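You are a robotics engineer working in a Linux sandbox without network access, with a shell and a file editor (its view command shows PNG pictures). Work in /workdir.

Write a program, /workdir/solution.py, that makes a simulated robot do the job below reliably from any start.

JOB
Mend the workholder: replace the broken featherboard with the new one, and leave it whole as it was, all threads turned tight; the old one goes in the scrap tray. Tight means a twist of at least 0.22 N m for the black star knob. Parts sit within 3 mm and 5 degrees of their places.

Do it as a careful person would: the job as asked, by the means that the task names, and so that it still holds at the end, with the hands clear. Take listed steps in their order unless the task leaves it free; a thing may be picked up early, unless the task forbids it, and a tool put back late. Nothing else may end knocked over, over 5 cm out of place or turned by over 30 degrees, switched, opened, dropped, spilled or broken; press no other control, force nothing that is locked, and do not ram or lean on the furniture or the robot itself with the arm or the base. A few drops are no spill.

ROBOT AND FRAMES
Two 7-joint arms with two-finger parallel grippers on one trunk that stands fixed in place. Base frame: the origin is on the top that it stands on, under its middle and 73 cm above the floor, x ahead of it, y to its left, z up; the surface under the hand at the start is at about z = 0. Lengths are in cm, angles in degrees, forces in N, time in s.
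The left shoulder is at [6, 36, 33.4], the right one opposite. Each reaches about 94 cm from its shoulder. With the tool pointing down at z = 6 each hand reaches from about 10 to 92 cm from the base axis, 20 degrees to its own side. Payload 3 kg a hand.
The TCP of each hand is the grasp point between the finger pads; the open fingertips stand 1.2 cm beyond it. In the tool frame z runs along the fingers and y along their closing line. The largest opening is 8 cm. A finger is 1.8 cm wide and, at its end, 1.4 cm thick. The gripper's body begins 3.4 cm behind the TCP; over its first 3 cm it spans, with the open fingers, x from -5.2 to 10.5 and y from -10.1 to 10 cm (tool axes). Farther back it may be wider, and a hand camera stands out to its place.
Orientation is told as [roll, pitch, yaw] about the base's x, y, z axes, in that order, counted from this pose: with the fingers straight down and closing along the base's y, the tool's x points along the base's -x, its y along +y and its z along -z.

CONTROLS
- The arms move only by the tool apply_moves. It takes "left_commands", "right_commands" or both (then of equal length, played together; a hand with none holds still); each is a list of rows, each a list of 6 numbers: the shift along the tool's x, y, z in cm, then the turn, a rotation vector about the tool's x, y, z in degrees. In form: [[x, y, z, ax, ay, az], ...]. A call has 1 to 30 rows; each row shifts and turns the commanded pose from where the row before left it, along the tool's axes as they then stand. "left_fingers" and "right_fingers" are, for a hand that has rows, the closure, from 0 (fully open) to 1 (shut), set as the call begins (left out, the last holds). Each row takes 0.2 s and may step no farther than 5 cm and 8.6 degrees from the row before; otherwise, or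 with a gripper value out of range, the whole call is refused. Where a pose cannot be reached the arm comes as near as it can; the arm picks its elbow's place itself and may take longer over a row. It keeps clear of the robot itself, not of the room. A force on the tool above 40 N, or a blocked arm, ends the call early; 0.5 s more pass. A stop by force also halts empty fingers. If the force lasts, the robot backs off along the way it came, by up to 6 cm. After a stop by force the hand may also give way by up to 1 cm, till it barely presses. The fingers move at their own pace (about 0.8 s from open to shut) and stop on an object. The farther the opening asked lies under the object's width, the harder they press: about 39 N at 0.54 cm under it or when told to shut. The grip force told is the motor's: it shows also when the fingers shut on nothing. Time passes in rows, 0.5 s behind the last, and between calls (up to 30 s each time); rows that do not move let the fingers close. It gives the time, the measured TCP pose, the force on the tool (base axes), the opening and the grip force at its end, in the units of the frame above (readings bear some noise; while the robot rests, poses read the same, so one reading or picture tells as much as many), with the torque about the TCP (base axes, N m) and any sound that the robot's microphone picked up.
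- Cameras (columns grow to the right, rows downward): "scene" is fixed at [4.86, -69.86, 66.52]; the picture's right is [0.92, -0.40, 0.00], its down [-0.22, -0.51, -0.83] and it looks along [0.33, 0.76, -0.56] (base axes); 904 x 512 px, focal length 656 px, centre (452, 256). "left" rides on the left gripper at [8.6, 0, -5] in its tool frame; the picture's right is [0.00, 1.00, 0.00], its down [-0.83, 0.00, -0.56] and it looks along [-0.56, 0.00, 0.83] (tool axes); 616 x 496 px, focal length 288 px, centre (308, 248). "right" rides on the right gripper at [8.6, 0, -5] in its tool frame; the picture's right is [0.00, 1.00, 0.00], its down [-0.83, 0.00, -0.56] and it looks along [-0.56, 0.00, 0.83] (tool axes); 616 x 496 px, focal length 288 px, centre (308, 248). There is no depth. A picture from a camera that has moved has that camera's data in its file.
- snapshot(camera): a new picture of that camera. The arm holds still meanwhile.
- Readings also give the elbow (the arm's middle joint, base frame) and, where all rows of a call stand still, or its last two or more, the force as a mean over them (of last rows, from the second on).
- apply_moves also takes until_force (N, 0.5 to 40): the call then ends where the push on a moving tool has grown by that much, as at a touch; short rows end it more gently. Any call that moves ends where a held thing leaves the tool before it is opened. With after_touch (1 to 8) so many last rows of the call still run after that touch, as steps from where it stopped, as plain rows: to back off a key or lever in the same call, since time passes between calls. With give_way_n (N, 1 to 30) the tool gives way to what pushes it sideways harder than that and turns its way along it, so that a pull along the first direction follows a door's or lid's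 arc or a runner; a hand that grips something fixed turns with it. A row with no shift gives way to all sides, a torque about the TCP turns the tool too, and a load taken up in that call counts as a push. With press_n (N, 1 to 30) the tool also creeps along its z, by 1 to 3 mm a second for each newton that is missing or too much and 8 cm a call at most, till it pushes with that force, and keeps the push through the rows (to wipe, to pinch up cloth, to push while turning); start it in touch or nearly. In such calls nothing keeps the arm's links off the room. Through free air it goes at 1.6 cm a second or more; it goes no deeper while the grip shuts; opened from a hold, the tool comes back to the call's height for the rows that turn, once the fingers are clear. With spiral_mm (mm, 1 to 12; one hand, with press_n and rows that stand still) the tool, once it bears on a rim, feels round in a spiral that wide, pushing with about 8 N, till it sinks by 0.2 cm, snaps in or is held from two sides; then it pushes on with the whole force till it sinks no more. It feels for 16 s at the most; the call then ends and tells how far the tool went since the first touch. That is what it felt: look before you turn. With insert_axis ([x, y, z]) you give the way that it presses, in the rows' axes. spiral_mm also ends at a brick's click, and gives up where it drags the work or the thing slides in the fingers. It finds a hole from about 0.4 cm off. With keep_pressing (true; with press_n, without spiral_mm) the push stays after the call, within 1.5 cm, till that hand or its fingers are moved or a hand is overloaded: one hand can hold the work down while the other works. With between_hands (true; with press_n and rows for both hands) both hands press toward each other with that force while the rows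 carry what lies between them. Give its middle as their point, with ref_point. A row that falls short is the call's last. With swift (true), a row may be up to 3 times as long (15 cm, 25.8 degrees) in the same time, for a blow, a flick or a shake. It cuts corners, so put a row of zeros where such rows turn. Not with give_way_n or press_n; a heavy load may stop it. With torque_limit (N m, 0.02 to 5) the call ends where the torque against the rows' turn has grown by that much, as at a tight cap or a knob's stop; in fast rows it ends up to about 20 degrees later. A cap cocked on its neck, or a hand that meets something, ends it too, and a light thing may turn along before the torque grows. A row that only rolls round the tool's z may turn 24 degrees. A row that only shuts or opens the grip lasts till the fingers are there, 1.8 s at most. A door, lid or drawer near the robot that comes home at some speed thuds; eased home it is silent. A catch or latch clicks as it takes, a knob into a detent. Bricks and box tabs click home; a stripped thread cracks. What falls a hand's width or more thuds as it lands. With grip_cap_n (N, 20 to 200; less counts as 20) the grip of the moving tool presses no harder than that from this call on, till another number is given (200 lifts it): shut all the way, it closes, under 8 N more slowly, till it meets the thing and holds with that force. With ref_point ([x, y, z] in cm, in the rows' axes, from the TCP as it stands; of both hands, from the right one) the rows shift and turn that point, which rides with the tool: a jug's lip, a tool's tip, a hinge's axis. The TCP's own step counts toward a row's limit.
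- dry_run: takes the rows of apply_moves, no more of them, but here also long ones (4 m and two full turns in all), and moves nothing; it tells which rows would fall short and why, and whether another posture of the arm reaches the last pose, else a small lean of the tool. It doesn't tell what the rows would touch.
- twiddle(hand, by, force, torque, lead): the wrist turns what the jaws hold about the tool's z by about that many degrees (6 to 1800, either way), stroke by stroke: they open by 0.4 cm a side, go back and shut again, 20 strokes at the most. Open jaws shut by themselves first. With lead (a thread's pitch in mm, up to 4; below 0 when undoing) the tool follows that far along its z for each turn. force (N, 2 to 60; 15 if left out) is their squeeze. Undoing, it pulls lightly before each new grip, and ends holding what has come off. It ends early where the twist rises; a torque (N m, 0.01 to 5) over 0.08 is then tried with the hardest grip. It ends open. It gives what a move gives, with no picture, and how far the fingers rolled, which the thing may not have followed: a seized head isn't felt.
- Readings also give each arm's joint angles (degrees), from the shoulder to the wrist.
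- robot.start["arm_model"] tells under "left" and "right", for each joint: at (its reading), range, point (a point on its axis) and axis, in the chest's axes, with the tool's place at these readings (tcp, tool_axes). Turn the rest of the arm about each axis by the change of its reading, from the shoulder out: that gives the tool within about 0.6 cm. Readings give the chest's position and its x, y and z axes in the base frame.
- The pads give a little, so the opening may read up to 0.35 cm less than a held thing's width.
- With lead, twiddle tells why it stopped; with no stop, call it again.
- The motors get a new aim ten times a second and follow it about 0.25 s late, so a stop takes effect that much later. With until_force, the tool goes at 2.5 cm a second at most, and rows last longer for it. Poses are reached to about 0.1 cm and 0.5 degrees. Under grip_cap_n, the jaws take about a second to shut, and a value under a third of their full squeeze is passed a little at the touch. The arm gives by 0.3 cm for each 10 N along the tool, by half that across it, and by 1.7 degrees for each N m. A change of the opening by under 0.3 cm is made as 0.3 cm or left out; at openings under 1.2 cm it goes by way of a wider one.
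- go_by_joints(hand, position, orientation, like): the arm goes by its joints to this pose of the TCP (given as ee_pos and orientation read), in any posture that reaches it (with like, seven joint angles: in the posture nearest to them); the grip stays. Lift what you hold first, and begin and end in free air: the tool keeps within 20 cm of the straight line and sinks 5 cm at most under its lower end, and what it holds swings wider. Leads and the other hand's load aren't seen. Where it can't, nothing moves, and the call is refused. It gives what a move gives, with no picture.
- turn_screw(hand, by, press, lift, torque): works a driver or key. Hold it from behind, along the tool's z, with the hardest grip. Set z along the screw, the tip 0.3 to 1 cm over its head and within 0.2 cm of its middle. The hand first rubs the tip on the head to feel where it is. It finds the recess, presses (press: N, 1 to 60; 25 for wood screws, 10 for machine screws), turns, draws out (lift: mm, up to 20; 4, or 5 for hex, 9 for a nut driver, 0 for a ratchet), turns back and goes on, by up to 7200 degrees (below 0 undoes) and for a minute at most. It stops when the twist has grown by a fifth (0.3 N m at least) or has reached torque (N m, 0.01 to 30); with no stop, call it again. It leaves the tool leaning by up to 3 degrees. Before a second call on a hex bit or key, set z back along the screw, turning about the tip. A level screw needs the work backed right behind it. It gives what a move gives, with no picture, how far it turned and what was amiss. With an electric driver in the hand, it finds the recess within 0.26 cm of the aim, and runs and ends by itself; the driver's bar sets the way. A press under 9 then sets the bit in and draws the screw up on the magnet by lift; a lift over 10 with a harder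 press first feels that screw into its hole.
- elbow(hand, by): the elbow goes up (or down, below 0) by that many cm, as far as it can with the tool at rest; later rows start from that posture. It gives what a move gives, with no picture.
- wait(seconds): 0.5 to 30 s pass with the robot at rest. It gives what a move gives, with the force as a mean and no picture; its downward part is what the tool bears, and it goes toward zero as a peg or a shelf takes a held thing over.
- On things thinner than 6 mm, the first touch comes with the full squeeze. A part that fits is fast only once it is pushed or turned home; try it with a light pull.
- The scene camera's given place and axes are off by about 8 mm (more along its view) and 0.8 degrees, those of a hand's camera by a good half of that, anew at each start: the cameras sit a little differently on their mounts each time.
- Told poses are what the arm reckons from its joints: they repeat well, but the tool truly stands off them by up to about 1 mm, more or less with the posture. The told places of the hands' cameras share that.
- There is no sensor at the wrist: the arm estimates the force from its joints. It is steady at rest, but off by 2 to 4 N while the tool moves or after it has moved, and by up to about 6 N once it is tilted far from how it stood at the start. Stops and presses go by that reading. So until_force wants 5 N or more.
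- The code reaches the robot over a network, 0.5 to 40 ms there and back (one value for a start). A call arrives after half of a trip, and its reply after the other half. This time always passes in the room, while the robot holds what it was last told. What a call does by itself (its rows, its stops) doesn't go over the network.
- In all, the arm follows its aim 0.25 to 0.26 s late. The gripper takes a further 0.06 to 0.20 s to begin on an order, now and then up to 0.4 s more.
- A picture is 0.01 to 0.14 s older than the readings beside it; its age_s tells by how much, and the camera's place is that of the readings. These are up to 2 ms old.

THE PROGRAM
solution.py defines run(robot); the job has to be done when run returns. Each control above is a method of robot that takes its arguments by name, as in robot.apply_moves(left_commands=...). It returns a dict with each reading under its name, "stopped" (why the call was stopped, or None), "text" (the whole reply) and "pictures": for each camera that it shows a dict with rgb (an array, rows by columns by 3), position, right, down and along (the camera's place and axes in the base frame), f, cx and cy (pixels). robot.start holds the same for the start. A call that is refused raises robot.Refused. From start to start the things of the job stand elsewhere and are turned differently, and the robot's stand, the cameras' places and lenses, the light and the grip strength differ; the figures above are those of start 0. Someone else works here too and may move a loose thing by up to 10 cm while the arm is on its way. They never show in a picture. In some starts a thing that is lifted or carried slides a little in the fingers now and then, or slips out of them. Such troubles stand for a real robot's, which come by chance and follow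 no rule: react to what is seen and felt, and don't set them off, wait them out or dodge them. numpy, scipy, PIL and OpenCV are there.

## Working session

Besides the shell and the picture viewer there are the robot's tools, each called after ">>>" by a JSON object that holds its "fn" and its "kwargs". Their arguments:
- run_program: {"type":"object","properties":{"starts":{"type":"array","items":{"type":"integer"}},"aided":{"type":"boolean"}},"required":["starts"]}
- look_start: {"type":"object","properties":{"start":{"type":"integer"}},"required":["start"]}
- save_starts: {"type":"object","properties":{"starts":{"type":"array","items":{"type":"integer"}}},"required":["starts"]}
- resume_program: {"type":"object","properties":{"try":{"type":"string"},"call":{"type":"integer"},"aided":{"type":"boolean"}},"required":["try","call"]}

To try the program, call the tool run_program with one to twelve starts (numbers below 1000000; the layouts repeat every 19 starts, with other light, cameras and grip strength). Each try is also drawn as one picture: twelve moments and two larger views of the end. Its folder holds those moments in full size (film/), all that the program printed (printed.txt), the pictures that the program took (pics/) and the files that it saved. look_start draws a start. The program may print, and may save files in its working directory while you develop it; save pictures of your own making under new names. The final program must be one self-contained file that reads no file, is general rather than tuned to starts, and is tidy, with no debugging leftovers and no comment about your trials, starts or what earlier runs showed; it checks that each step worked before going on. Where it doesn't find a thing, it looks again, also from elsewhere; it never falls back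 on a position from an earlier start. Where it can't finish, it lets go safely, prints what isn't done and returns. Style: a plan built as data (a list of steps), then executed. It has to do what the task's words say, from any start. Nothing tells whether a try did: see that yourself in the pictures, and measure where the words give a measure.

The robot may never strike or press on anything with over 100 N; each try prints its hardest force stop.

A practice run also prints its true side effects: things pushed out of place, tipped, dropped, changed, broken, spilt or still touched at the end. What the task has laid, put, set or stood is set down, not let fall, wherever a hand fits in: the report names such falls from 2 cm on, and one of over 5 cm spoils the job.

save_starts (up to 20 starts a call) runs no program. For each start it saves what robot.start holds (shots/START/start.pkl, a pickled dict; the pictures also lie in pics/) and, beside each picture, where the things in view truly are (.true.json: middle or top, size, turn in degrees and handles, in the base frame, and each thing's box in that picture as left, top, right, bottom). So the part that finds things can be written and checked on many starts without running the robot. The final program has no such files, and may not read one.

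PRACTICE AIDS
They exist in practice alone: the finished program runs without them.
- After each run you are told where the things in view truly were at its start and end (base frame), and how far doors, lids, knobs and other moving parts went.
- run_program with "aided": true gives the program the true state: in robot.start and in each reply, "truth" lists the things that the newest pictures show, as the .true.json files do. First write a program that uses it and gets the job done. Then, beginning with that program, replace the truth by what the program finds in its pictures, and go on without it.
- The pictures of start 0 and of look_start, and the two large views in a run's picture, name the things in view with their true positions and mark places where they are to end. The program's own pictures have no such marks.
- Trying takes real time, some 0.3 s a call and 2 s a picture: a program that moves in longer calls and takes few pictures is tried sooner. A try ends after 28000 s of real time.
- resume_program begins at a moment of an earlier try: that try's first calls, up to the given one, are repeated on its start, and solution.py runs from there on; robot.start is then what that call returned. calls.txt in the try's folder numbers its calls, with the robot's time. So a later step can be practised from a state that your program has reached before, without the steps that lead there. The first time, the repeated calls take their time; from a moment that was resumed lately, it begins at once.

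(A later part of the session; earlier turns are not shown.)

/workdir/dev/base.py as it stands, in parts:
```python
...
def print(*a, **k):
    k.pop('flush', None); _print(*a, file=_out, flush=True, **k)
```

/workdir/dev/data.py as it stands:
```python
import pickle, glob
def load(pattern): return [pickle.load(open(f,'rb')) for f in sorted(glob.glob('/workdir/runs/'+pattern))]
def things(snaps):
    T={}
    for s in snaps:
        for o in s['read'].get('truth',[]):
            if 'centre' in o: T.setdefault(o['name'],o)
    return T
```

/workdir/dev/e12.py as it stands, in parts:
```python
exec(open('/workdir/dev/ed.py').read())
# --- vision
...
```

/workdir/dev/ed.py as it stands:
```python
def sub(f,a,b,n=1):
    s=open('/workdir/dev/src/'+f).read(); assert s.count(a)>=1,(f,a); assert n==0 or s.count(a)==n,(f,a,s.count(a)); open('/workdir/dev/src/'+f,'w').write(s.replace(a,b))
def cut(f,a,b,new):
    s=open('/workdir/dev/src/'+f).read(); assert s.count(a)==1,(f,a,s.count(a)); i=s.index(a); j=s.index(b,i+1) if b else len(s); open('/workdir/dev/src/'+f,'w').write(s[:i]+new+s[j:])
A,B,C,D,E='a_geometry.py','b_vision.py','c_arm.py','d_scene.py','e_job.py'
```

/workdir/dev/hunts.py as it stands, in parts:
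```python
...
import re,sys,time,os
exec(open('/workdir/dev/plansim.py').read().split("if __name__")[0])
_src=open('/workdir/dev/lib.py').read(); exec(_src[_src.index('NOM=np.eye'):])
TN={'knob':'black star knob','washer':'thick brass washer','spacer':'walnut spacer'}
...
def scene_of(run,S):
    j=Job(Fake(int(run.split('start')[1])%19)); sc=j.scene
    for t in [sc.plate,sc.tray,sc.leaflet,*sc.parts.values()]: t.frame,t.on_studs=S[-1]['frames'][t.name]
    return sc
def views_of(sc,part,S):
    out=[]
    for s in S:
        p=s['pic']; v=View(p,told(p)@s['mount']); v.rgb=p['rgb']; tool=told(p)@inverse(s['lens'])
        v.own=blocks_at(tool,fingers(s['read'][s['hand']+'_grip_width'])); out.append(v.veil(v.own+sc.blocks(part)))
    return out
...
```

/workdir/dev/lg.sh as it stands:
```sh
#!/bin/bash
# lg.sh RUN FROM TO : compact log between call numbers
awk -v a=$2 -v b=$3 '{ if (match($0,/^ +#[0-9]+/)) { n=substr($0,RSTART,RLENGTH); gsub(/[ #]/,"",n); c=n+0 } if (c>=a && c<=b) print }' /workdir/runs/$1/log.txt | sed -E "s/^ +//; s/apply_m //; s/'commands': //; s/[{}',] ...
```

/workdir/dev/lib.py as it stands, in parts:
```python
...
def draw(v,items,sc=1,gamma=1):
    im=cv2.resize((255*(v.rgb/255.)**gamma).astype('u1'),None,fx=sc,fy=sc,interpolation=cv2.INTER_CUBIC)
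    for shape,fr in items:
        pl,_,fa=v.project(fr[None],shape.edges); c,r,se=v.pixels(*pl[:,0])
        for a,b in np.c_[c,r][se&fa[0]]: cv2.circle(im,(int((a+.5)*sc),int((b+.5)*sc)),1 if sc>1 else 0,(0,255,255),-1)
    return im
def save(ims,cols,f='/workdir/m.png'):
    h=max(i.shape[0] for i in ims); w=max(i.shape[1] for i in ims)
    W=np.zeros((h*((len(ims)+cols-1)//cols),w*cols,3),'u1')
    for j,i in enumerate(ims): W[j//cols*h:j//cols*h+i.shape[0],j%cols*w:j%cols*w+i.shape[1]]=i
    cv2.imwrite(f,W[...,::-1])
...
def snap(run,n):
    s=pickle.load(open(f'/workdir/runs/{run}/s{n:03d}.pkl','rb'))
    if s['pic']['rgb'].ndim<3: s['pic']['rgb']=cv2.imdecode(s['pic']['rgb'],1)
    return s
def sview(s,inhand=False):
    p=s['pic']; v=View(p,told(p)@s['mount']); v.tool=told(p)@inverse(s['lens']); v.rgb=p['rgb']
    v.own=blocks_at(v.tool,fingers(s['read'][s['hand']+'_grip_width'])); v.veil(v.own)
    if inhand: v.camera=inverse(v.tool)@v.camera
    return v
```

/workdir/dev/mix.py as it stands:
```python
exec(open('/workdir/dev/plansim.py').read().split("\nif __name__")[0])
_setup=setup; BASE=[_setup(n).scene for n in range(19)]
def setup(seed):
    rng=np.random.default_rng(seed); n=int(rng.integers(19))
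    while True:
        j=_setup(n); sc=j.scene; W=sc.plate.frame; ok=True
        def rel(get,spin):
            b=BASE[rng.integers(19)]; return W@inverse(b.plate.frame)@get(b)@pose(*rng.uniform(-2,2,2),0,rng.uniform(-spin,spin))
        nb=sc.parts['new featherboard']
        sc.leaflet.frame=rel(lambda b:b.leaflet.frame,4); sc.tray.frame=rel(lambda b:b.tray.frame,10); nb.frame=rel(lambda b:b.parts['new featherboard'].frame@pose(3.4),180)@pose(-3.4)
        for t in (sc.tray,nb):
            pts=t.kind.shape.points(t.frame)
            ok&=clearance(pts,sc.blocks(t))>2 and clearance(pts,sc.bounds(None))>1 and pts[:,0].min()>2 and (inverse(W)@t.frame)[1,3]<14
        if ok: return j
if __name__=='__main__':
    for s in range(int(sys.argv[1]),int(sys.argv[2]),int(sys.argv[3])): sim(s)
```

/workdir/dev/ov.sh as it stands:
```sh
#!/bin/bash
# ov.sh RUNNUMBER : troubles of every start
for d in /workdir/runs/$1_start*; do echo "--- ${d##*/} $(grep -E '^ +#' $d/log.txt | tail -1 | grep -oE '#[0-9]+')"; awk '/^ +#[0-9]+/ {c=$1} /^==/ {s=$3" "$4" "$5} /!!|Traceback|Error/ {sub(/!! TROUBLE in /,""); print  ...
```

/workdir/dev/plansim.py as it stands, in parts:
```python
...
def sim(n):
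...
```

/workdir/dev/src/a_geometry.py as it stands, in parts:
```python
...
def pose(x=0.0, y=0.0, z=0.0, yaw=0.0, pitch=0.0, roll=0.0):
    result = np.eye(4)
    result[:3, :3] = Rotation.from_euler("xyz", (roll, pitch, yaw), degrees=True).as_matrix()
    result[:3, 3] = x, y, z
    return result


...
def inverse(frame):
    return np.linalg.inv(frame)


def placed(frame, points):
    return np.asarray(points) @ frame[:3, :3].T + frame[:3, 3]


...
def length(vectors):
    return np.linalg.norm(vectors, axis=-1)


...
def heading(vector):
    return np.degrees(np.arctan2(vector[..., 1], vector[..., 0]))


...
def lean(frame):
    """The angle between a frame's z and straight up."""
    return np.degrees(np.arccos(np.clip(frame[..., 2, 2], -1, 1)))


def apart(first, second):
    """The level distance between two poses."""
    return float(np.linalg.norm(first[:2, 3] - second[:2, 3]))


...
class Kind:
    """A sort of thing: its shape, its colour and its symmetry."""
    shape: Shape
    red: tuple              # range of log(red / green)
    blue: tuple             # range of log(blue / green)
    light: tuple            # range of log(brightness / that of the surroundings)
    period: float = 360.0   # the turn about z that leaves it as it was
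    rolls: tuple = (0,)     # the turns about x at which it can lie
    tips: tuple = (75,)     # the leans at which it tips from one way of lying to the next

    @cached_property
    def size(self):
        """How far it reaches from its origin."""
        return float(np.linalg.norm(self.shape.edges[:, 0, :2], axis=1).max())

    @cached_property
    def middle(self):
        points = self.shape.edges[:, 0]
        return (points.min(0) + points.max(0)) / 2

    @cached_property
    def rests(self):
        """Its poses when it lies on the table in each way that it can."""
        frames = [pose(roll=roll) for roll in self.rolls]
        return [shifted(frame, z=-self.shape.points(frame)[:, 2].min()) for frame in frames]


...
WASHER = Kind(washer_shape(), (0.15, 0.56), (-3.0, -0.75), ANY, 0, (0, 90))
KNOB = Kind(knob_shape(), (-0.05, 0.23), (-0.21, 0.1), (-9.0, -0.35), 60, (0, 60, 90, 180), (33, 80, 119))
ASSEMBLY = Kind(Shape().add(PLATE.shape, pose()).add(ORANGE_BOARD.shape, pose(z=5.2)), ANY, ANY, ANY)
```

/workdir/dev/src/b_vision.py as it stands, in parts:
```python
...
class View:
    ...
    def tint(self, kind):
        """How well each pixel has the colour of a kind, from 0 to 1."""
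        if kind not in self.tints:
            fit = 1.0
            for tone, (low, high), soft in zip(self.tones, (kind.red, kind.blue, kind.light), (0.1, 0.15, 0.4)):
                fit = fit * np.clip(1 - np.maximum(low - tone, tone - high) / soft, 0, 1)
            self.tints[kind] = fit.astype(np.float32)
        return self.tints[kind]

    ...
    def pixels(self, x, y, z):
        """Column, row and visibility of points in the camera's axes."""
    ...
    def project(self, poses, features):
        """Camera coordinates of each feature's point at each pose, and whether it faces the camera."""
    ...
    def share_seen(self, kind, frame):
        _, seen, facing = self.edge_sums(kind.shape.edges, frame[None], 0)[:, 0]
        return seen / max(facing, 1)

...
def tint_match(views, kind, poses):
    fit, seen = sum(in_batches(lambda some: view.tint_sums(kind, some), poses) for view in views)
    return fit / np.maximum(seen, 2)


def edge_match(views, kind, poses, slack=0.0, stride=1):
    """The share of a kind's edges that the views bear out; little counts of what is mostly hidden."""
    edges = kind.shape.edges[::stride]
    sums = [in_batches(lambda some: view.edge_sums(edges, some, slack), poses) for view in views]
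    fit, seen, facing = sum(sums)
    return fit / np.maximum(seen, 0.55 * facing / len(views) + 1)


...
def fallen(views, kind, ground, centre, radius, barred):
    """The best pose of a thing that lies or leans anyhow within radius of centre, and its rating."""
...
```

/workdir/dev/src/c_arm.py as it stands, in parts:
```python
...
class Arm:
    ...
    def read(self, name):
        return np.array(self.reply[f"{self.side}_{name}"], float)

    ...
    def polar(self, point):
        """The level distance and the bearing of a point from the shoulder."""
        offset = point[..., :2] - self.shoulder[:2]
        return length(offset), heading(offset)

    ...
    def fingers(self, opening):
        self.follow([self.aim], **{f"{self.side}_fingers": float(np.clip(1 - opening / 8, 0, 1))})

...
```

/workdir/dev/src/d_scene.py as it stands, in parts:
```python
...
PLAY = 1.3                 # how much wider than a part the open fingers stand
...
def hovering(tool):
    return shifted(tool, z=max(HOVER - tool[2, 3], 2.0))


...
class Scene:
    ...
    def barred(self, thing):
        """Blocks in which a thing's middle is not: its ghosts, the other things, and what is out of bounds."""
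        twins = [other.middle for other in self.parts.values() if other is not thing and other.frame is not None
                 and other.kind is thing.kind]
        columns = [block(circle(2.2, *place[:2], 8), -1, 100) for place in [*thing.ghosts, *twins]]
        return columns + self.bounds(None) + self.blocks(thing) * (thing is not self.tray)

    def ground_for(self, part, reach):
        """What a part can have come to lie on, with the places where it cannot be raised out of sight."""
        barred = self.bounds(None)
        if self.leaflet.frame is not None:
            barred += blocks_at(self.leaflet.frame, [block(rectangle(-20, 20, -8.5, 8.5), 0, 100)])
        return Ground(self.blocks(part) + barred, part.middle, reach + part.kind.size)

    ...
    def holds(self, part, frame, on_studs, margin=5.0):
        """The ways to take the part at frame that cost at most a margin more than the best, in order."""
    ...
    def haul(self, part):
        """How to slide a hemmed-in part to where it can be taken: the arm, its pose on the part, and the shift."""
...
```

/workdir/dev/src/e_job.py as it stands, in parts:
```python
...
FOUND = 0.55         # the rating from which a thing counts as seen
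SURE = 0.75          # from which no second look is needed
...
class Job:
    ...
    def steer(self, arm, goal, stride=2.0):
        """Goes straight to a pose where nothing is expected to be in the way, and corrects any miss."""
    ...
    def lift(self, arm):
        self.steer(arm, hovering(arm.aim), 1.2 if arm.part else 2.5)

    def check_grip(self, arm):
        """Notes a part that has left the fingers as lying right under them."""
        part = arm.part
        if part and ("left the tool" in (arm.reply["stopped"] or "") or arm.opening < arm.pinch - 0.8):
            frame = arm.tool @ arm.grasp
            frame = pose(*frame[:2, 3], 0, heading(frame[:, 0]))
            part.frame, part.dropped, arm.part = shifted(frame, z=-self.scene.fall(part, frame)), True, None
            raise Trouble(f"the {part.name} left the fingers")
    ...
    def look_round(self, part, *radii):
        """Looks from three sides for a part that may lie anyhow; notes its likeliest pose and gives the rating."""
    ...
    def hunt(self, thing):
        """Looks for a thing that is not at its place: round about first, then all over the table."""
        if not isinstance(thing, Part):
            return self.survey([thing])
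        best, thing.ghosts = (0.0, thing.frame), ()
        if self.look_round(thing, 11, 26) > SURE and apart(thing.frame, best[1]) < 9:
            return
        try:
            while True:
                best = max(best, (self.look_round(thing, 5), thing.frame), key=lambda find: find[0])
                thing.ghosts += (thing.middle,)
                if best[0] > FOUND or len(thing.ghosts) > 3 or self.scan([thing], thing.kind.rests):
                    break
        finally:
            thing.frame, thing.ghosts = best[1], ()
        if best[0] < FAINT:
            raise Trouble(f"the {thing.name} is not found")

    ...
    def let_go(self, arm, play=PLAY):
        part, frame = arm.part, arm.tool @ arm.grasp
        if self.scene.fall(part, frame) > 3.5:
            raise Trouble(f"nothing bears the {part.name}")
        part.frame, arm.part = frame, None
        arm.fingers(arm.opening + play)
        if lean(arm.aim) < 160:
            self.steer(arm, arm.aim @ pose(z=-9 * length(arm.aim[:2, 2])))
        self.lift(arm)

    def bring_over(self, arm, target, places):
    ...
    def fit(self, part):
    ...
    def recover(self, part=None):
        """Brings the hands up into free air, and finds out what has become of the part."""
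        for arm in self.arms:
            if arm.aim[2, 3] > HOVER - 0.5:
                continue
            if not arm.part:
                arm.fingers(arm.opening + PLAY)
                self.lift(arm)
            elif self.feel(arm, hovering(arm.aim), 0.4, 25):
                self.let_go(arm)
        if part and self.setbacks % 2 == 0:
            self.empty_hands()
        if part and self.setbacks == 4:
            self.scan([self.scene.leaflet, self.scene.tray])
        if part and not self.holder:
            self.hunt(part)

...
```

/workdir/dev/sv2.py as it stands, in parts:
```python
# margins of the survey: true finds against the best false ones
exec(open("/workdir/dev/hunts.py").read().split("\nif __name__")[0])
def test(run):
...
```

>>> {"fn": "run_program", "kwargs": {"starts": [20,23,38,41,43,44,46,48,53,61,64,66], "aided": true}}

```text
start 20: the program ran to its end; ended at 999 s after 451 calls; force stops 0; side effects: none; picture: runs/024_start20/film.png
truly, at the start (base frame, cm): new featherboard middle [31.0, -30.3, 0.7], turned -103.0 degrees; walnut spacer middle [35.5, 0.5, 4.2], turned -90.0 degrees; orange featherboard middle [35.5, -2.9, 5.9], turned -90.0 degrees; thick brass washer middle [35.5, 4.5, 7.0], turned -90.0 degrees; thick brass washer middle [35.5, -3.5, 7.0], turned -90.0 degrees; black star knob middle [35.5, 4.5, 8.7], turned -90.0 degrees; black star knob middle [35.5, -3.5, 8.7], turned -90.0 degrees; broken featherboard middle [35.5, -2.9, 2.5], turned -90.0 degrees; feather scrap top [25.2, 18.2, 0.4], turned -75.0 degrees; featherboard leaflet middle [55.6, -3.5, 13.3], turned -82.0 degrees; scrap tray middle [25.2, 18.2, 1.5], turned -75.0 degrees
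truly, at the end (base frame, cm): new featherboard middle [35.5, -2.9, 2.5], turned -90.0 degrees; walnut spacer middle [35.5, 0.6, 4.2], turned -90.0 degrees; orange featherboard middle [35.6, -2.9, 5.9], turned -90.0 degrees; thick brass washer middle [35.6, 4.5, 7.0], turned -89.0 degrees; thick brass washer middle [35.5, -3.4, 7.0], turned -89.0 degrees; black star knob middle [35.5, 4.5, 8.7], turned 116.0 degrees; black star knob middle [35.5, -3.5, 8.7], turned 52.0 degrees; broken featherboard middle [25.0, 18.1, 1.1], turned -165.0 degrees; feather scrap top [25.2, 18.2, 0.4], turned -75.0 degrees
The workholder is mended.

start 23: the program ran to its end; ended at 1147 s after 488 calls; force stops 0; side effects: none; picture: runs/024_start23/film.png
truly, at the start (base frame, cm): new featherboard middle [11.6, 14.8, 0.7], turned 51.0 degrees; walnut spacer middle [25.5, 3.5, 4.2], turned -135.0 degrees; orange featherboard middle [23.0, 1.1, 5.9], turned -135.0 degrees; thick brass washer middle [28.3, 6.4, 7.0], turned -135.0 degrees; thick brass washer middle [22.6, 0.7, 7.0], turned -135.0 degrees; black star knob middle [28.3, 6.4, 8.7], turned -135.0 degrees; black star knob middle [22.6, 0.7, 8.7], turned -135.0 degrees; broken featherboard middle [23.0, 1.1, 2.5], turned -135.0 degrees; feather scrap top [42.5, 27.6, 0.4], turned -165.0 degrees; featherboard leaflet middle [44.9, -12.9, 13.3], turned -135.0 degrees; scrap tray middle [42.5, 27.6, 1.5], turned -165.0 degrees
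truly, at the end (base frame, cm): new featherboard middle [23.0, 1.1, 2.5], turned -135.0 degrees; walnut spacer middle [25.5, 3.6, 4.2], turned -136.0 degrees; orange featherboard middle [23.0, 1.2, 5.9], turned -135.0 degrees; thick brass washer middle [28.2, 6.3, 7.0], turned -143.0 degrees; thick brass washer middle [22.7, 0.8, 7.0], turned -142.0 degrees; black star knob middle [28.3, 6.4, 8.7], turned 8.0 degrees; black star knob middle [22.6, 0.7, 8.7], turned -175.0 degrees; broken featherboard middle [42.3, 27.7, 1.1], turned 105.0 degrees; feather scrap top [42.5, 27.6, 0.4], turned -165.0 degrees
The workholder is mended.

start 38: the program ran to its end; ended at 1034 s after 461 calls; force stops 0; side effects: none; picture: runs/024_start38/film.png
truly, at the start (base frame, cm): new featherboard middle [20.1, -15.5, 0.7], turned 40.0 degrees; walnut spacer middle [40.5, 5.5, 4.2], turned -90.0 degrees; orange featherboard middle [40.5, 2.1, 5.9], turned -90.0 degrees; thick brass washer middle [40.5, 9.5, 7.0], turned -90.0 degrees; thick brass washer middle [40.5, 1.5, 7.0], turned -90.0 degrees; black star knob middle [40.5, 9.5, 8.7], turned -90.0 degrees; black star knob middle [40.5, 1.5, 8.7], turned -90.0 degrees; broken featherboard middle [40.5, 2.1, 2.5], turned -90.0 degrees; feather scrap top [48.2, 34.5, 0.4], turned -74.0 degrees; scrap tray middle [48.2, 34.5, 1.5], turned -74.0 degrees; featherboard leaflet middle [66.5, 2.3, 13.3], turned -92.0 degrees
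truly, at the end (base frame, cm): new featherboard middle [40.6, 2.1, 2.5], turned -90.0 degrees; walnut spacer middle [40.5, 5.5, 4.2], turned -90.0 degrees; orange featherboard middle [40.6, 2.0, 5.9], turned -90.0 degrees; thick brass washer middle [40.5, 9.4, 7.0], turned -74.0 degrees; thick brass washer middle [40.5, 1.5, 7.0], turned -82.0 degrees; black star knob middle [40.5, 9.5, 8.7], turned 119.0 degrees; black star knob middle [40.5, 1.5, 8.7], turned -121.0 degrees; broken featherboard middle [48.2, 34.5, 1.1], turned 16.0 degrees; feather scrap top [48.2, 34.5, 0.4], turned -74.0 degrees
The workholder is mended.

start 41: the program ran to its end; ended at 2593 s after 819 calls; force stops 1, the hardest at 41 N; side effects: none; picture: runs/024_start41/film.png
truly, at the start (base frame, cm): new featherboard middle [41.0, -37.4, 0.7], turned -111.0 degrees; walnut spacer middle [40.5, -4.5, 4.2], turned -90.0 degrees; orange featherboard middle [40.5, -7.9, 5.9], turned -90.0 degrees; thick brass washer middle [40.5, -0.5, 7.0], turned -90.0 degrees; thick brass washer middle [40.5, -8.5, 7.0], turned -90.0 degrees; black star knob middle [40.5, -0.5, 8.7], turned -90.0 degrees; black star knob middle [40.5, -8.5, 8.7], turned -90.0 degrees; broken featherboard middle [40.5, -7.9, 2.5], turned -90.0 degrees; featherboard leaflet middle [64.6, 4.1, 13.3], turned -93.0 degrees; scrap tray middle [34.0, 23.5, 1.5], turned -70.0 degrees
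truly, at the end (base frame, cm): new featherboard middle [41.0, -37.4, 0.7], turned -111.0 degrees; walnut spacer middle [40.5, -4.5, 4.2], turned -90.0 degrees; orange featherboard middle [40.5, -7.9, 6.9], turned -90.0 degrees; thick brass washer middle [40.4, -0.7, 9.0], turned -91.0 degrees; thick brass washer middle [40.5, -8.5, 7.9], turned -89.0 degrees; black star knob middle [40.2, 10.6, 1.4], turned -29.0 degrees; black star knob middle [39.8, -3.9, 10.0], turned 0.0 degrees; broken featherboard middle [40.5, -8.0, 2.5], turned -90.0 degrees; feather scrap top [34.0, 23.5, 0.4], turned -70.0 degrees
Stopped: the front knob is not found. Not done: put_aside front knob; put_aside rear washer; put_aside front washer; put_aside orange featherboard; put_aside spacer; scrap broken featherboard; fit new featherboard; fit spacer; fit orange featherboard; fit front washer; fit rear washer; screw_on front knob; screw_on rear knob; withdraw

start 43: the program ran to its end; ended at 965 s after 436 calls; force stops 0; side effects: none; picture: runs/024_start43/film.png
truly, at the start (base frame, cm): new featherboard middle [41.5, -14.9, 0.7], turned -60.0 degrees; walnut spacer middle [40.5, 20.5, 4.2], turned -90.0 degrees; orange featherboard middle [40.5, 17.1, 5.9], turned -90.0 degrees; thick brass washer middle [40.5, 24.5, 7.0], turned -90.0 degrees; thick brass washer middle [40.5, 16.5, 7.0], turned -90.0 degrees; black star knob middle [40.5, 24.5, 8.7], turned -90.0 degrees; black star knob middle [40.5, 16.5, 8.7], turned -90.0 degrees; broken featherboard middle [40.5, 17.1, 2.5], turned -90.0 degrees; feather scrap top [35.3, 40.2, 0.4], turned -68.0 degrees; featherboard leaflet middle [64.0, 26.2, 13.3], turned -90.0 degrees; scrap tray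 middle [35.3, 40.2, 1.5], turned -68.0 degrees
truly, at the end (base frame, cm): new featherboard middle [40.5, 17.2, 2.5], turned -90.0 degrees; walnut spacer middle [40.6, 20.6, 4.2], turned -90.0 degrees; orange featherboard middle [40.6, 17.2, 5.9], turned -90.0 degrees; thick brass washer middle [40.5, 24.4, 7.0], turned -97.0 degrees; thick brass washer middle [40.5, 16.6, 7.0], turned -97.0 degrees; black star knob middle [40.5, 24.5, 8.7], turned 57.0 degrees; black star knob middle [40.5, 16.5, 8.7], turned -119.0 degrees; broken featherboard middle [35.4, 40.2, 1.1], turned -159.0 degrees; feather scrap top [35.3, 40.2, 0.4], turned -68.0 degrees
The workholder is mended.

start 44: the program ran to its end; ended at 996 s after 458 calls; force stops 0; side effects: none; picture: runs/024_start44/film.png
truly, at the start (base frame, cm): new featherboard middle [38.8, -21.7, 0.7], turned -75.0 degrees; orange featherboard middle [40.5, 7.1, 5.9], turned -90.0 degrees; thick brass washer middle [40.5, 14.5, 7.0], turned -90.0 degrees; black star knob middle [40.5, 14.5, 8.7], turned -90.0 degrees; black star knob middle [40.5, 6.5, 8.7], turned -90.0 degrees; broken featherboard middle [40.5, 7.1, 2.5], turned -90.0 degrees; feather scrap top [53.1, 32.4, 0.4], turned -95.0 degrees; featherboard leaflet middle [63.6, 1.5, 13.3], turned -94.0 degrees; scrap tray middle [53.1, 32.4, 1.5], turned -95.0 degrees
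truly, at the end (base frame, cm): new featherboard middle [40.5, 7.0, 2.5], turned -90.0 degrees; walnut spacer middle [40.6, 10.5, 4.2], turned -90.0 degrees; orange featherboard middle [40.6, 7.0, 5.9], turned -90.0 degrees; thick brass washer middle [40.6, 14.5, 7.0], turned -98.0 degrees; thick brass washer middle [40.5, 6.4, 7.0], turned -89.0 degrees; black star knob middle [40.5, 14.5, 8.7], turned 113.0 degrees; black star knob middle [40.5, 6.5, 8.7], turned 118.0 degrees; broken featherboard middle [53.1, 32.4, 1.1], turned -5.0 degrees; feather scrap top [53.1, 32.4, 0.4], turned -95.0 degrees
The workholder is mended.

start 46: the program ran to its end; ended at 970 s after 452 calls; force stops 0; side effects: none; picture: runs/024_start46/film.png
truly, at the start (base frame, cm): new featherboard middle [34.2, -27.4, 0.7], turned 164.0 degrees; orange featherboard middle [40.5, -7.9, 5.9], turned -90.0 degrees; thick brass washer middle [40.5, -0.5, 7.0], turned -90.0 degrees; thick brass washer middle [40.5, -8.5, 7.0], turned -90.0 degrees; black star knob middle [40.5, -0.5, 8.7], turned -90.0 degrees; black star knob middle [40.5, -8.5, 8.7], turned -90.0 degrees; broken featherboard middle [40.5, -7.9, 2.5], turned -90.0 degrees; feather scrap top [26.7, 17.8, 0.4], turned -87.0 degrees; featherboard leaflet middle [60.6, -8.3, 13.3], turned -77.0 degrees
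truly, at the end (base frame, cm): new featherboard middle [40.4, -8.0, 2.5], turned -90.0 degrees; walnut spacer middle [40.6, -4.5, 4.2], turned -90.0 degrees; orange featherboard middle [40.6, -8.0, 5.9], turned -90.0 degrees; thick brass washer middle [40.4, -0.4, 7.0], turned -41.0 degrees; thick brass washer middle [40.4, -8.5, 7.0], turned -81.0 degrees; black star knob middle [40.5, -0.5, 8.7], turned 116.0 degrees; black star knob middle [40.5, -8.5, 8.7], turned 121.0 degrees; broken featherboard middle [26.7, 18.2, 1.1], turned -176.0 degrees; feather scrap top [26.7, 17.8, 0.4], turned -87.0 degrees
The workholder is mended.

start 48: the program ran to its end; ended at 969 s after 450 calls; force stops 0; side effects: none; picture: runs/024_start48/film.png
truly, at the start (base frame, cm): new featherboard middle [43.5, -35.0, 0.7], turned -158.0 degrees; orange featherboard middle [40.5, -7.9, 5.9], turned -90.0 degrees; thick brass washer middle [40.5, -0.5, 7.0], turned -90.0 degrees; thick brass washer middle [40.5, -8.5, 7.0], turned -90.0 degrees; black star knob middle [40.5, -0.5, 8.7], turned -90.0 degrees; black star knob middle [40.5, -8.5, 8.7], turned -90.0 degrees; broken featherboard middle [40.5, -7.9, 2.5], turned -90.0 degrees; feather scrap top [40.4, 17.8, 0.4], turned -108.0 degrees; featherboard leaflet middle [68.1, -3.4, 13.3], turned -90.0 degrees; scrap tray middle [40.4, 17.8, 1.5], turned -108.0 degrees
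truly, at the end (base frame, cm): new featherboard middle [40.5, -8.0, 2.5], turned -89.0 degrees; walnut spacer middle [40.4, -4.4, 4.2], turned -90.0 degrees; orange featherboard middle [40.5, -8.0, 5.9], turned -90.0 degrees; thick brass washer middle [40.5, -0.4, 7.0], turned -98.0 degrees; thick brass washer middle [40.5, -8.4, 7.0], turned -97.0 degrees; black star knob middle [40.5, -0.5, 8.7], turned 55.0 degrees; black star knob middle [40.5, -8.5, 8.7], turned 59.0 degrees; broken featherboard middle [40.3, 17.8, 1.1], turned -18.0 degrees; feather scrap top [40.4, 17.8, 0.4], turned -108.0 degrees
The workholder is mended.

start 53: the program ran to its end; ended at 991 s after 441 calls; force stops 0; side effects: none; picture: runs/024_start53/film.png
truly, at the start (base frame, cm): new featherboard middle [37.3, -0.7, 0.7], turned 31.0 degrees; walnut spacer middle [40.5, 25.5, 4.2], turned -90.0 degrees; orange featherboard middle [40.5, 22.1, 5.9], turned -90.0 degrees; thick brass washer middle [40.5, 29.5, 7.0], turned -90.0 degrees; thick brass washer middle [40.5, 21.5, 7.0], turned -90.0 degrees; black star knob middle [40.5, 29.5, 8.7], turned -90.0 degrees; black star knob middle [40.5, 21.5, 8.7], turned -90.0 degrees; broken featherboard middle [40.5, 22.1, 2.5], turned -90.0 degrees; feather scrap top [30.1, 55.0, 0.4], turned -114.0 degrees; featherboard leaflet middle [65.1, 11.2, 13.3], turned -91.0 degrees; scrap tray middle [30.1, 55.0, 1.5], turned -114.0 degrees
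truly, at the end (base frame, cm): new featherboard middle [40.4, 22.1, 2.5], turned -90.0 degrees; walnut spacer middle [40.4, 25.6, 4.2], turned -90.0 degrees; orange featherboard middle [40.5, 22.2, 5.9], turned -90.0 degrees; thick brass washer middle [40.6, 29.5, 7.0], turned -38.0 degrees; thick brass washer middle [40.5, 21.6, 7.0], turned -7.0 degrees; black star knob middle [40.5, 29.5, 8.7], turned 49.0 degrees; black star knob middle [40.5, 21.5, 8.7], turned 60.0 degrees; broken featherboard middle [30.1, 55.0, 1.1], turned -24.0 degrees; feather scrap top [30.1, 55.0, 0.4], turned -114.0 degrees
The workholder is mended.

start 61: the program ran to its end; ended at 1180 s after 506 calls; force stops 0; side effects: none; picture: runs/024_start61/film.png
truly, at the start (base frame, cm): new featherboard middle [11.6, 14.8, 0.7], turned 51.0 degrees; orange featherboard middle [23.0, 1.1, 5.9], turned -135.0 degrees; thick brass washer middle [28.3, 6.4, 7.0], turned -135.0 degrees; thick brass washer middle [22.6, 0.7, 7.0], turned -135.0 degrees; black star knob middle [28.3, 6.4, 8.7], turned -135.0 degrees; black star knob middle [22.6, 0.7, 8.7], turned -135.0 degrees; broken featherboard middle [23.0, 1.1, 2.5], turned -135.0 degrees; feather scrap top [42.5, 27.6, 0.4], turned -165.0 degrees; featherboard leaflet middle [44.9, -12.9, 13.3], turned -135.0 degrees; scrap tray middle [42.5, 27.6, 1.5], turned -165.0 degrees
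truly, at the end (base frame, cm): new featherboard middle [23.0, 1.1, 2.5], turned -135.0 degrees; orange featherboard middle [23.0, 1.1, 5.9], turned -135.0 degrees; thick brass washer middle [28.3, 6.4, 7.0], turned 156.0 degrees; thick brass washer middle [22.6, 0.6, 7.0], turned -135.0 degrees; black star knob middle [28.3, 6.4, 8.7], turned -50.0 degrees; black star knob middle [22.6, 0.7, 8.7], turned 12.0 degrees; broken featherboard middle [42.3, 27.7, 1.1], turned 105.0 degrees; feather scrap top [42.5, 27.6, 0.4], turned -165.0 degrees
The workholder is mended.

start 64: the program ran to its end; ended at 1046 s after 461 calls; force stops 0; side effects: none; picture: runs/024_start64/film.png
truly, at the start (base frame, cm): new featherboard middle [20.7, 11.5, 0.7], turned 50.0 degrees; walnut spacer middle [35.5, 40.5, 4.2], turned -90.0 degrees; orange featherboard middle [35.5, 37.1, 5.9], turned -90.0 degrees; thick brass washer middle [35.5, 44.5, 7.0], turned -90.0 degrees; thick brass washer middle [35.5, 36.5, 7.0], turned -90.0 degrees; black star knob middle [35.5, 44.5, 8.7], turned -90.0 degrees; black star knob middle [35.5, 36.5, 8.7], turned -90.0 degrees; broken featherboard middle [35.5, 37.1, 2.5], turned -90.0 degrees; featherboard leaflet middle [59.2, 44.4, 13.3], turned -91.0 degrees; scrap tray middle [21.7, 65.9, 1.5], turned -56.0 degrees
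truly, at the end (base frame, cm): new featherboard middle [35.5, 37.0, 2.5], turned -90.0 degrees; orange featherboard middle [35.4, 37.0, 5.9], turned -90.0 degrees; thick brass washer middle [35.6, 44.5, 7.0], turned 22.0 degrees; thick brass washer middle [35.6, 36.5, 7.0], turned -90.0 degrees; black star knob middle [35.5, 44.5, 8.7], turned -131.0 degrees; black star knob middle [35.5, 36.5, 8.7], turned 172.0 degrees; broken featherboard middle [21.7, 65.9, 1.1], turned -146.0 degrees; feather scrap top [21.7, 65.9, 0.4], turned -56.0 degrees
The workholder is mended.

start 66: the program ran to its end; ended at 1059 s after 451 calls; force stops 0; side effects: none; picture: runs/024_start66/film.png
truly, at the start (base frame, cm): new featherboard middle [19.6, -15.2, 0.7], turned 140.0 degrees; walnut spacer middle [32.5, 10.6, 4.2], turned -135.0 degrees; orange featherboard middle [30.1, 8.2, 5.9], turned -135.0 degrees; thick brass washer middle [35.4, 13.4, 7.0], turned -135.0 degrees; thick brass washer middle [29.7, 7.8, 7.0], turned -135.0 degrees; black star knob middle [35.4, 13.4, 8.7], turned -135.0 degrees; black star knob middle [29.7, 7.8, 8.7], turned -135.0 degrees; broken featherboard middle [30.1, 8.2, 2.5], turned -135.0 degrees; feather scrap top [52.6, 34.3, 0.4], turned -138.0 degrees; featherboard leaflet middle [51.9, -6.4, 13.3], turned -133.0 degrees; scrap tray middle [52.6, 34.3, 1.5], turned -138.0 degrees
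truly, at the end (base frame, cm): new featherboard middle [30.1, 8.1, 2.5], turned -135.0 degrees; walnut spacer middle [32.6, 10.6, 4.2], turned -135.0 degrees; orange featherboard middle [30.1, 8.2, 5.9], turned -136.0 degrees; thick brass washer middle [35.4, 13.4, 7.0], turned -136.0 degrees; thick brass washer middle [29.8, 7.7, 7.0], turned -135.0 degrees; black star knob middle [35.4, 13.4, 8.7], turned 13.0 degrees; black star knob middle [29.7, 7.8, 8.7], turned 13.0 degrees; broken featherboard middle [52.9, 34.3, 1.1], turned -48.0 degrees; feather scrap top [52.6, 34.3, 0.4], turned -138.0 degrees
The workholder is mended.
```

```bash
cd /workdir; N=12 dev/ov.sh 024; cat /tmp/mixa.txt /tmp/mixb.txt | wc -l; cat /tmp/mixa.txt /tmp/mixb.txt | grep -E "FAIL|Error|[LR][1-9][0-9]|\+[1-9][0-9]" | cut -c1-200
```

```text
--- 024_start20 #451
--- 024_start23 #484
  #137 [put_aside front knob] !! REFUSED go_by_joints it found no way there; nothing moved
  #169 [put_aside front washer] !! REFUSED go_by_joints it found no way there; nothing moved
  #279 [fit orange fb] take orange fb studs : something is in the way of the orange fb
  #294 [fit orange fb] take orange fb studs : the orange fb left the fingers
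  #327 [fit front washer] !! REFUSED go_by_joints it found no way there; nothing moved
  #361 [screw_on front knob] !! REFUSED go_by_joints it found no way there; nothing moved
--- 024_start38 #461
  #230 [fit new fb] take new fb studs : the new fb left the fingers
--- 024_start41 #818
  #134 [put_aside front knob] take front knob table : the front knob left the fingers
  #226 [put_aside front knob] take front knob table : the fingers did not get the front knob, or not it alone
  #228 [put_aside front knob] recover front knob : the left hand was stopped
  #328 [put_aside front knob] take front knob table : the fingers did not get the front knob, or not it alone
  #414 [put_aside front knob] take front knob table : there is no way to take the front knob
  #611 [put_aside front knob] !! REFUSED go_by_joints it found no way there; nothing moved
  #612 [put_aside front knob] look_round front knob  : the left hand did not arrive
  #710 [put_aside front knob] take front knob table : the fingers did not get the front knob, or not it alone
  #817 [put_aside front knob] hunt front knob : the front knob is not found
--- 024_start43 #436
  #180 [put_aside orange fb] set_down left table  : the orange fb left the fingers
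--- 024_start44 #458
  #167 [put_aside front washer] take front washer table : the front washer left the fingers
--- 024_start46 #452
  #159 [put_aside rear washer] set_down left table  : the rear washer left the fingers
--- 024_start48 #450
--- 024_start53 #441
  #260 [fit orange fb] take orange fb studs : the orange fb left the fingers
--- 024_start61 #503
  #134 [put_aside front knob] !! REFUSED go_by_joints it found no way there; nothing moved
  #240 [fit new fb] !! REFUSED go_by_joints it found no way there; nothing moved
  #245 [fit new fb] take new fb studs : the new fb left the fingers
  #256 [fit new fb] !! REFUSED go_by_joints it found no way there; nothing moved
  #336 [fit rear washer] take rear washer studs : the rear washer left the fingers
--- 024_start64 #461
  #293 [fit front washer] take front washer studs : the fingers did not get the front washer, or not it alone
--- 024_start66 #451
  #266 [fit orange fb] take orange fb studs : something is in the way of the orange fb
120
102 rk:L0+2 fk:L0+2 rw:L0+2 fw:L0+2 of:L0+2 s:L0+2 bf:L0+2 nf:R13+0> nf:R1+0 s:R0+0 of:L0+0 fw:L0+0 rw:L0+0 fk:L0+0 rk:L1+0 cpu 23
130 rk:L0+2 fk:L0+2 rw:L0+2 fw:L0+2 of:L0+2 s:L0+2 bf:L1+2 nf:R10+0> nf:L0+1 s:L0+0 of:L0+0 fw:L0+0 rw:L0+0 fk:L0+0 rk:L0+0 cpu 25
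150 rk:L0+2 fk:L0+2 rw:L0+2 fw:L0+3 of:L0+2 s:L0+2 bf:L0+2 nf:R15+3> nf:L0+0 s:L0+0 of:L0+0 fw:R0+0 rw:R0+0 fk:L0+0 rk:L0+0 cpu 29
180 rk:L0+4 fk:L0+4 rw:R2+2 fw:R0+3 of:L0+3 s:L0+3 bf:L0+2 new feat:FAIL
145 rk:L0+2 fk:R2+1 rw:R0+1 fw:R0+2 of:L0+2 s:L0+2 bf:L0+2 new feat:FAIL
147 rk:L0+1 fk:L0+2 rw:L0+3 fw:L0+3 of:L0+1 s:L0+2 bf:R3+0> bf:R2+4 new feat:FAIL
```

```bash
cd /workdir && W=170 dev/lg.sh 024_start41 58 140 | grep -E "==|!!|^>|^T (black|thick|orange)|X " | head -50
```

```text
T black star knob 40.3 10.6 12.6 -28 0
> look_in_hand left ([0.09 0.06 2.27] [-0 0.2 180] 0.1)
== attempt put_aside front knob call 79
> route front knob table ((left 0 ([-0 -0 2.2] 60 0.0)) None)
T black star knob 40.2 10.6 1.4 -29 0
> sight left front knob  (True ([40.37 -8.41 7.4] -90 0.0))
!! TROUBLE in take front knob table : the front knob left the fingers
T black star knob 40.7 -3.8 8.5 14 90
> look_round front knob   (0.57 False ([40.89 -5.07 8.5] -166.3 88.6))
```

```bash
cd /workdir && W=170 dev/lg.sh 024_start41 131 240 | grep -E "==|!!|^>|\?\? [^c]|^T (black|thick|orange)|X |^#(13[1-4]|22[3-9])" | head -50
```

```text
#131 l 1 fingers: 1 t266.9 [40.39 -8.26 10.32] [0 0.1 114.7] F [3.2 1.2 -1.6] Mz 0 w 3.85 
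#132 l 10 t269.6 [40.68 -8.48 10.5] [-0.4 -0.2 -5] F [8.5 -6.9 -0.1] w 3.85 
#133 l 5 uf: 8 t271.1 [40.44 -8.32 11.09] [-0.1 0.2 -5.5] F [0.4 0 -0.5] w 3.77 
#134 l 5 uf: 25 t272.5 [40.43 -8.34 13.48] [-0.1 0.2 -5.5] F [2.2 -1 0] w 1.18 STOP r5 the held thing left the tool; the commanded pose is now the measured one
!! TROUBLE in take front knob table : the front knob left the fingers
T black star knob 40.7 -3.8 8.5 14 90
> look_round front knob   (0.57 False ([40.89 -5.07 8.5] -166.3 88.6))
> look_round front knob  (0.49 False ([40.93 -5.08 8.53] -166.3 89.8))
> look_round front knob  (0.5 False ([45.78 -9.12 3.31] -90.5 76.1))
> look_round front knob  (0.39 False ([40.87 2.05 1.83] -175.5 90.0))
> look_round front knob  (0.45 False ([42.36 -3.07 7.21] 85.7 102.1))
> hunt front knob ([45.78 -9.12 3.31] -90.5 76.1)
> route front knob table ((left 15.7 ([-0.56 0.96 1.75] -60 105.0)) ([12.38 12.6 1.07] 163.9 60.0))
#223 go_by_j l position: [45.71 -8.19 13.5] like: [29 30 13 108 28 57 26] t627.5 [45.65 -8.17 13.49] [-14.8 28.4 -0.2] F [1.8 0.1 -1.1] Mz 0 w 4.98 
#224 l 5 t629 [45.71 -8.19 7.33] [-14.9 28.4 -0.3] F [0.3 0.3 -0.6] w 4.98 
#225 l 8 uf: 9 t631.1 [44.46 -8.86 4.99] [-14.5 28.4 -0.1] F [2.6 2.5 4.1] w 5.01 
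#226 l 1 fingers: 1 t632.5 [44.3 -8.94 4.81] [-14.9 28.2 -0.5] F [2 -1.7 -0.7] w 0 
!! TROUBLE in take front knob table : the fingers did not get the front knob or not it alone
#227 l 1 fingers: 0.84 t633.4 [44.3 -8.94 4.8] [-14.9 28.2 -0.5] F [2 -1.8 -0.7] w 1.3 
#228 l 4 t634.6 [44.61 -8.74 7.63] [-15.2 27.4 -0.3] F [3.8 -1.5 -5.2] w 1.29 STOP r4 the force on the tool passed its limit at 41 N (the readings are from after the stop
X [stops so far: 1 the hardest at 41 N]
!! TROUBLE in recover front knob : the left hand was stopped
#229 l 1 fingers: 0.68 t636.4 [44.74 -8.79 7.61] [-15.3 27.3 -0.4] F [2.4 -2.1 -2] w 2.57 
T thick brass washer 40.5 -0.5 7 -91 0
T thick brass washer 40.6 -8.5 7 -89 0
T black star knob 40.3 -3.4 8.5 15 90
> look_round front knob   (0.43 False ([38.44 -2.65 7.72] 93.1 59.3))
```

```bash
cd /workdir && export OMP_NUM_THREADS=1 && grep -n "snap" runs/024_start41/log.txt | sed -n '12,18p' && python3 - <<'EOF'
exec(open('/workdir/dev/lib.py').read())
import re
ns=[int(m[2]) for m in re.finditer(r'#(\d+) snap s(\d+)',open('/workdir/runs/024_start41/log.txt').read()) if int(m[1])>134][:3]
ims=[]
for n in ns:
    v=sview(snap('024_start41',n)); f=pose(40.89,-5.07,8.5,-166.3,roll=88.6)
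    c,r,_=v.pixels(*placed(inverse(v.camera),np.array([[40.7,-3.8,8.5]])).T); c,r=int(c[0]),int(r[0])
    im=draw(v,[],3,0.7); ims.append(im[max(3*r-210,0):3*r+210,max(3*c-210,0):3*c+210])
save(ims,3)
EOF
```

```text
181:    #136 snap s011
184:    #138 snap s012
186:    #140 snap s013
194:    #142 snap s014
196:    #144 snap s015
198:    #146 snap s016
204:    #148 snap s017
```

View /workdir/m.png

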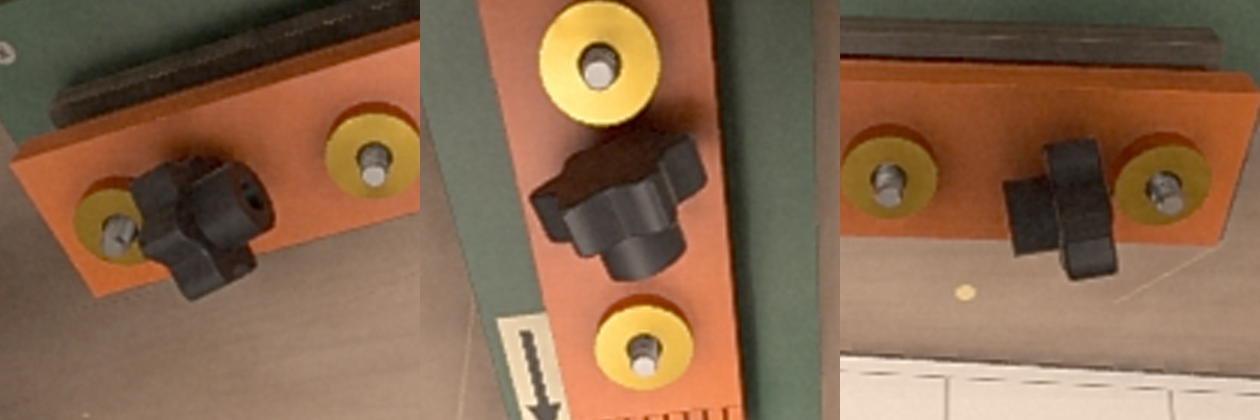

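```bash
cd /workdir && export OMP_NUM_THREADS=1 && cat > dev/t20.py <<'EOF'
exec(open("/workdir/dev/hunts.py").read().split("\nif __name__")[0])
for ns in ((11,12,13),(14,15,16)):
    S=[snap('024_start41',n) for n in ns]; sc=scene_of('024_start41',S); p=sc.parts['front knob']; p.on_studs=False
    V=views_of(sc,p,S)
    f,s=fallen(V,p.kind,sc.ground_for(p,5),np.array([40.7,-3.8,8.5]),5,sc.barred(p))
    print(round(s,2),placed(f,p.kind.middle).round(2),'edge',[edge_match([v],KNOB,f[None])[0].round(2) for v in V],'tint',[tint_match([v],KNOB,f[None])[0].round(2) for v in V],[round(v.share_seen(KNOB,f),2) for v in V])
    ims=[]
    for v in V:
        pl,_,fa=v.project(f[None],KNOB.shape.skin); c,r,se=v.pixels(*pl[:,0]); m=se&fa[0]
        print('   ',[np.percentile(t[r[m].astype(int),c[m].astype(int)],(10,50,90)).round(2).tolist() for t in v.tones])
        c,r=int(c[m].mean()),int(r[m].mean()); im=draw(v,[(KNOB.shape,f)],4,0.7); ims.append(im[max(4*r-200,0):4*r+200,max(4*c-200,0):4*c+200])
save(ims,3)
EOF
python3 dev/t20.py
```

```text
0.57 [40.6 -3.8  8.5] edge [np.float64(0.7), np.float64(0.73), np.float64(0.73)] tint [np.float64(0.6), np.float64(0.29), np.float64(0.62)] [np.float64(1.0), np.float64(1.0), np.float64(1.0)]
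    [[0.16, 0.22, 0.41], [-0.29, -0.17, -0.12], [-1.45, -1.18, -0.77]]
    [[0.14, 0.73, 0.89], [-0.61, -0.5, -0.09], [-1.65, -1.36, -0.54]]
    [[0.17, 0.25, 0.57], [-0.29, -0.17, -0.14], [-1.36, -1.1, -0.72]]
0.49 [40.6 -3.8  8.5] edge [np.float64(0.54), np.float64(0.88), np.float64(0.75)] tint [np.float64(0.65), np.float64(0.24), np.float64(0.27)] [np.float64(1.0), np.float64(0.91), np.float64(1.0)]
    [[0.14, 0.2, 0.4], [-0.25, -0.15, -0.11], [-1.24, -1.06, -0.83]]
    [[0.13, 0.77, 0.91], [-0.63, -0.58, -0.1], [-1.74, -1.62, -0.63]]
    [[0.17, 0.41, 0.48], [-0.36, -0.26, -0.11], [-1.07, -0.95, -0.63]]
```

View /workdir/m.png

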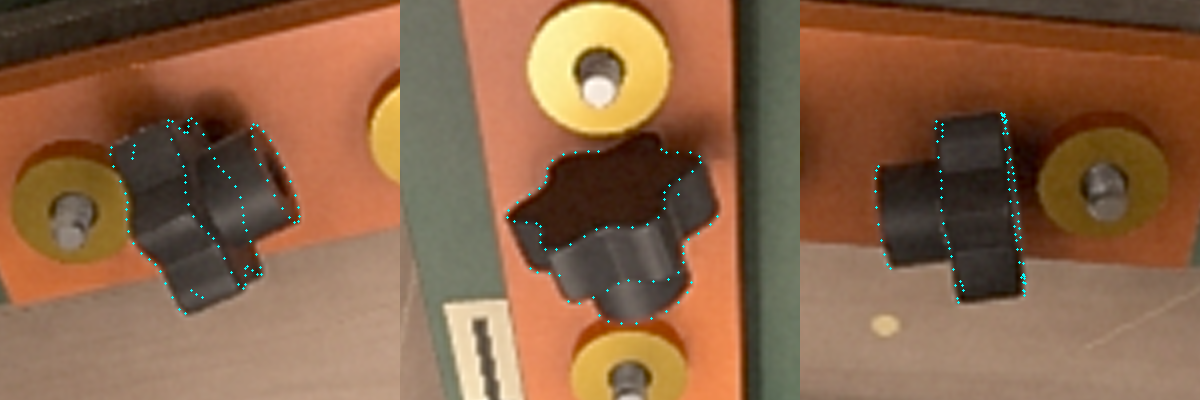

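```bash
cd /workdir && python3 - <<'EOF'
exec(open('/workdir/dev/ed.py').read())
sub(A,'''    tips: tuple = (75,)     # the leans at which it tips from one way of lying to the next
''','''    tips: tuple = (75,)     # the leans at which it tips from one way of lying to the next
    black: float = -9.0     # where it is darker than this, it may mirror any hue
''')
sub(A,'(0, 60, 90, 180), (33, 80, 119))','(0, 60, 90, 180), (33, 80, 119), -0.9)')
sub(B,'''            self.tints[kind] = fit.astype(np.float32)
''','''            self.tints[kind] = np.clip((kind.black - self.tones[2]) / 0.3, fit, 1).astype(np.float32)
''')
sub(E,'''        best, thing.ghosts = (0.0, thing.frame), ()
        if self.look_round(thing, 11, 26) > SURE and apart(thing.frame, best[1]) < 9:
            return
        try:
''','''        last, score = thing.frame, self.look_round(thing, 11, 26)
        if score > SURE and apart(thing.frame, last) < 9:
            return
        best = (min(score, FOUND), thing.frame)
        try:
''')
sub(E,'''        self.steer(arm, hovering(arm.aim), 1.2 if arm.part else 2.5)
''','''        self.steer(arm, hovering(arm.aim), 1.2 if arm.part else 2.5)

    def back_off(self, arm, play=PLAY):
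        """Opens the fingers a little and takes them away, slanted ones first along their length."""
        arm.fingers(arm.opening + play)
        if lean(arm.aim) < 170:
            self.steer(arm, arm.aim @ pose(z=-9 * length(arm.aim[:2, 2])))
        self.lift(arm)
''')
sub(E,'''        arm.fingers(arm.opening + play)
        if lean(arm.aim) < 160:
            self.steer(arm, arm.aim @ pose(z=-9 * length(arm.aim[:2, 2])))
        self.lift(arm)
''','''        self.back_off(arm, play)
''')
sub(E,'''                arm.fingers(arm.opening + PLAY)
                self.lift(arm)
''','''                self.back_off(arm)
''')
EOF
export OMP_NUM_THREADS=1; python3 dev/t20.py | grep edge | sed 's/np.float64//g'; python3 - <<'EOF'
exec(open('/workdir/dev/mix.py').read().split("\nif __name__")[0])
cv2.imwrite('/workdir/m.png',np.hstack([sim(s) for s in (145,147,180)]))
for s in (145,147,180):
    sc=setup(s).scene; p=sc.parts['new featherboard']; print(s,p.middle,heading(p.frame[:,0]),[a.polar(p.middle)[0].round() for a in sc.arms],len(sc.holds(p,p.frame,False)), sc.haul(p) is not None)
EOF
```

```text
0.72 [40.6 -3.8  8.5] edge [(0.71), (0.73), (0.73)] tint [(0.99), (0.99), (0.93)] [(1.0), (1.0), (1.0)]
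0.72 [40.6 -3.8  8.5] edge [(0.56), (0.88), (0.75)] tint [(0.94), (1.0), (0.48)] [(1.0), (0.91), (1.0)]
145 rk:L0+2 fk:R2+1 rw:R0+1 fw:R0+2 of:L0+2 s:L0+2 bf:L0+2 new feat:FAIL
147 rk:L0+1 fk:L0+2 rw:L0+3 fw:L0+3 of:L0+1 s:L0+2 bf:R3+0> bf:R2+4 new feat:FAIL
180 rk:L0+4 fk:L0+4 rw:R2+2 fw:R0+3 of:L0+3 s:L0+3 bf:L0+2 new feat:FAIL
145 [ 18.3 -16.    0.7] 51.33603208349572 [np.float64(53.0), np.float64(24.0)] 71 True
147 [ 17.7 -18.8   0.7] -36.06505477532361 [np.float64(56.0), np.float64(21.0)] 10 False
180 [11.5 15.5  0.7] -168.49044184269087 [np.float64(21.0), np.float64(52.0)] 26 True
```

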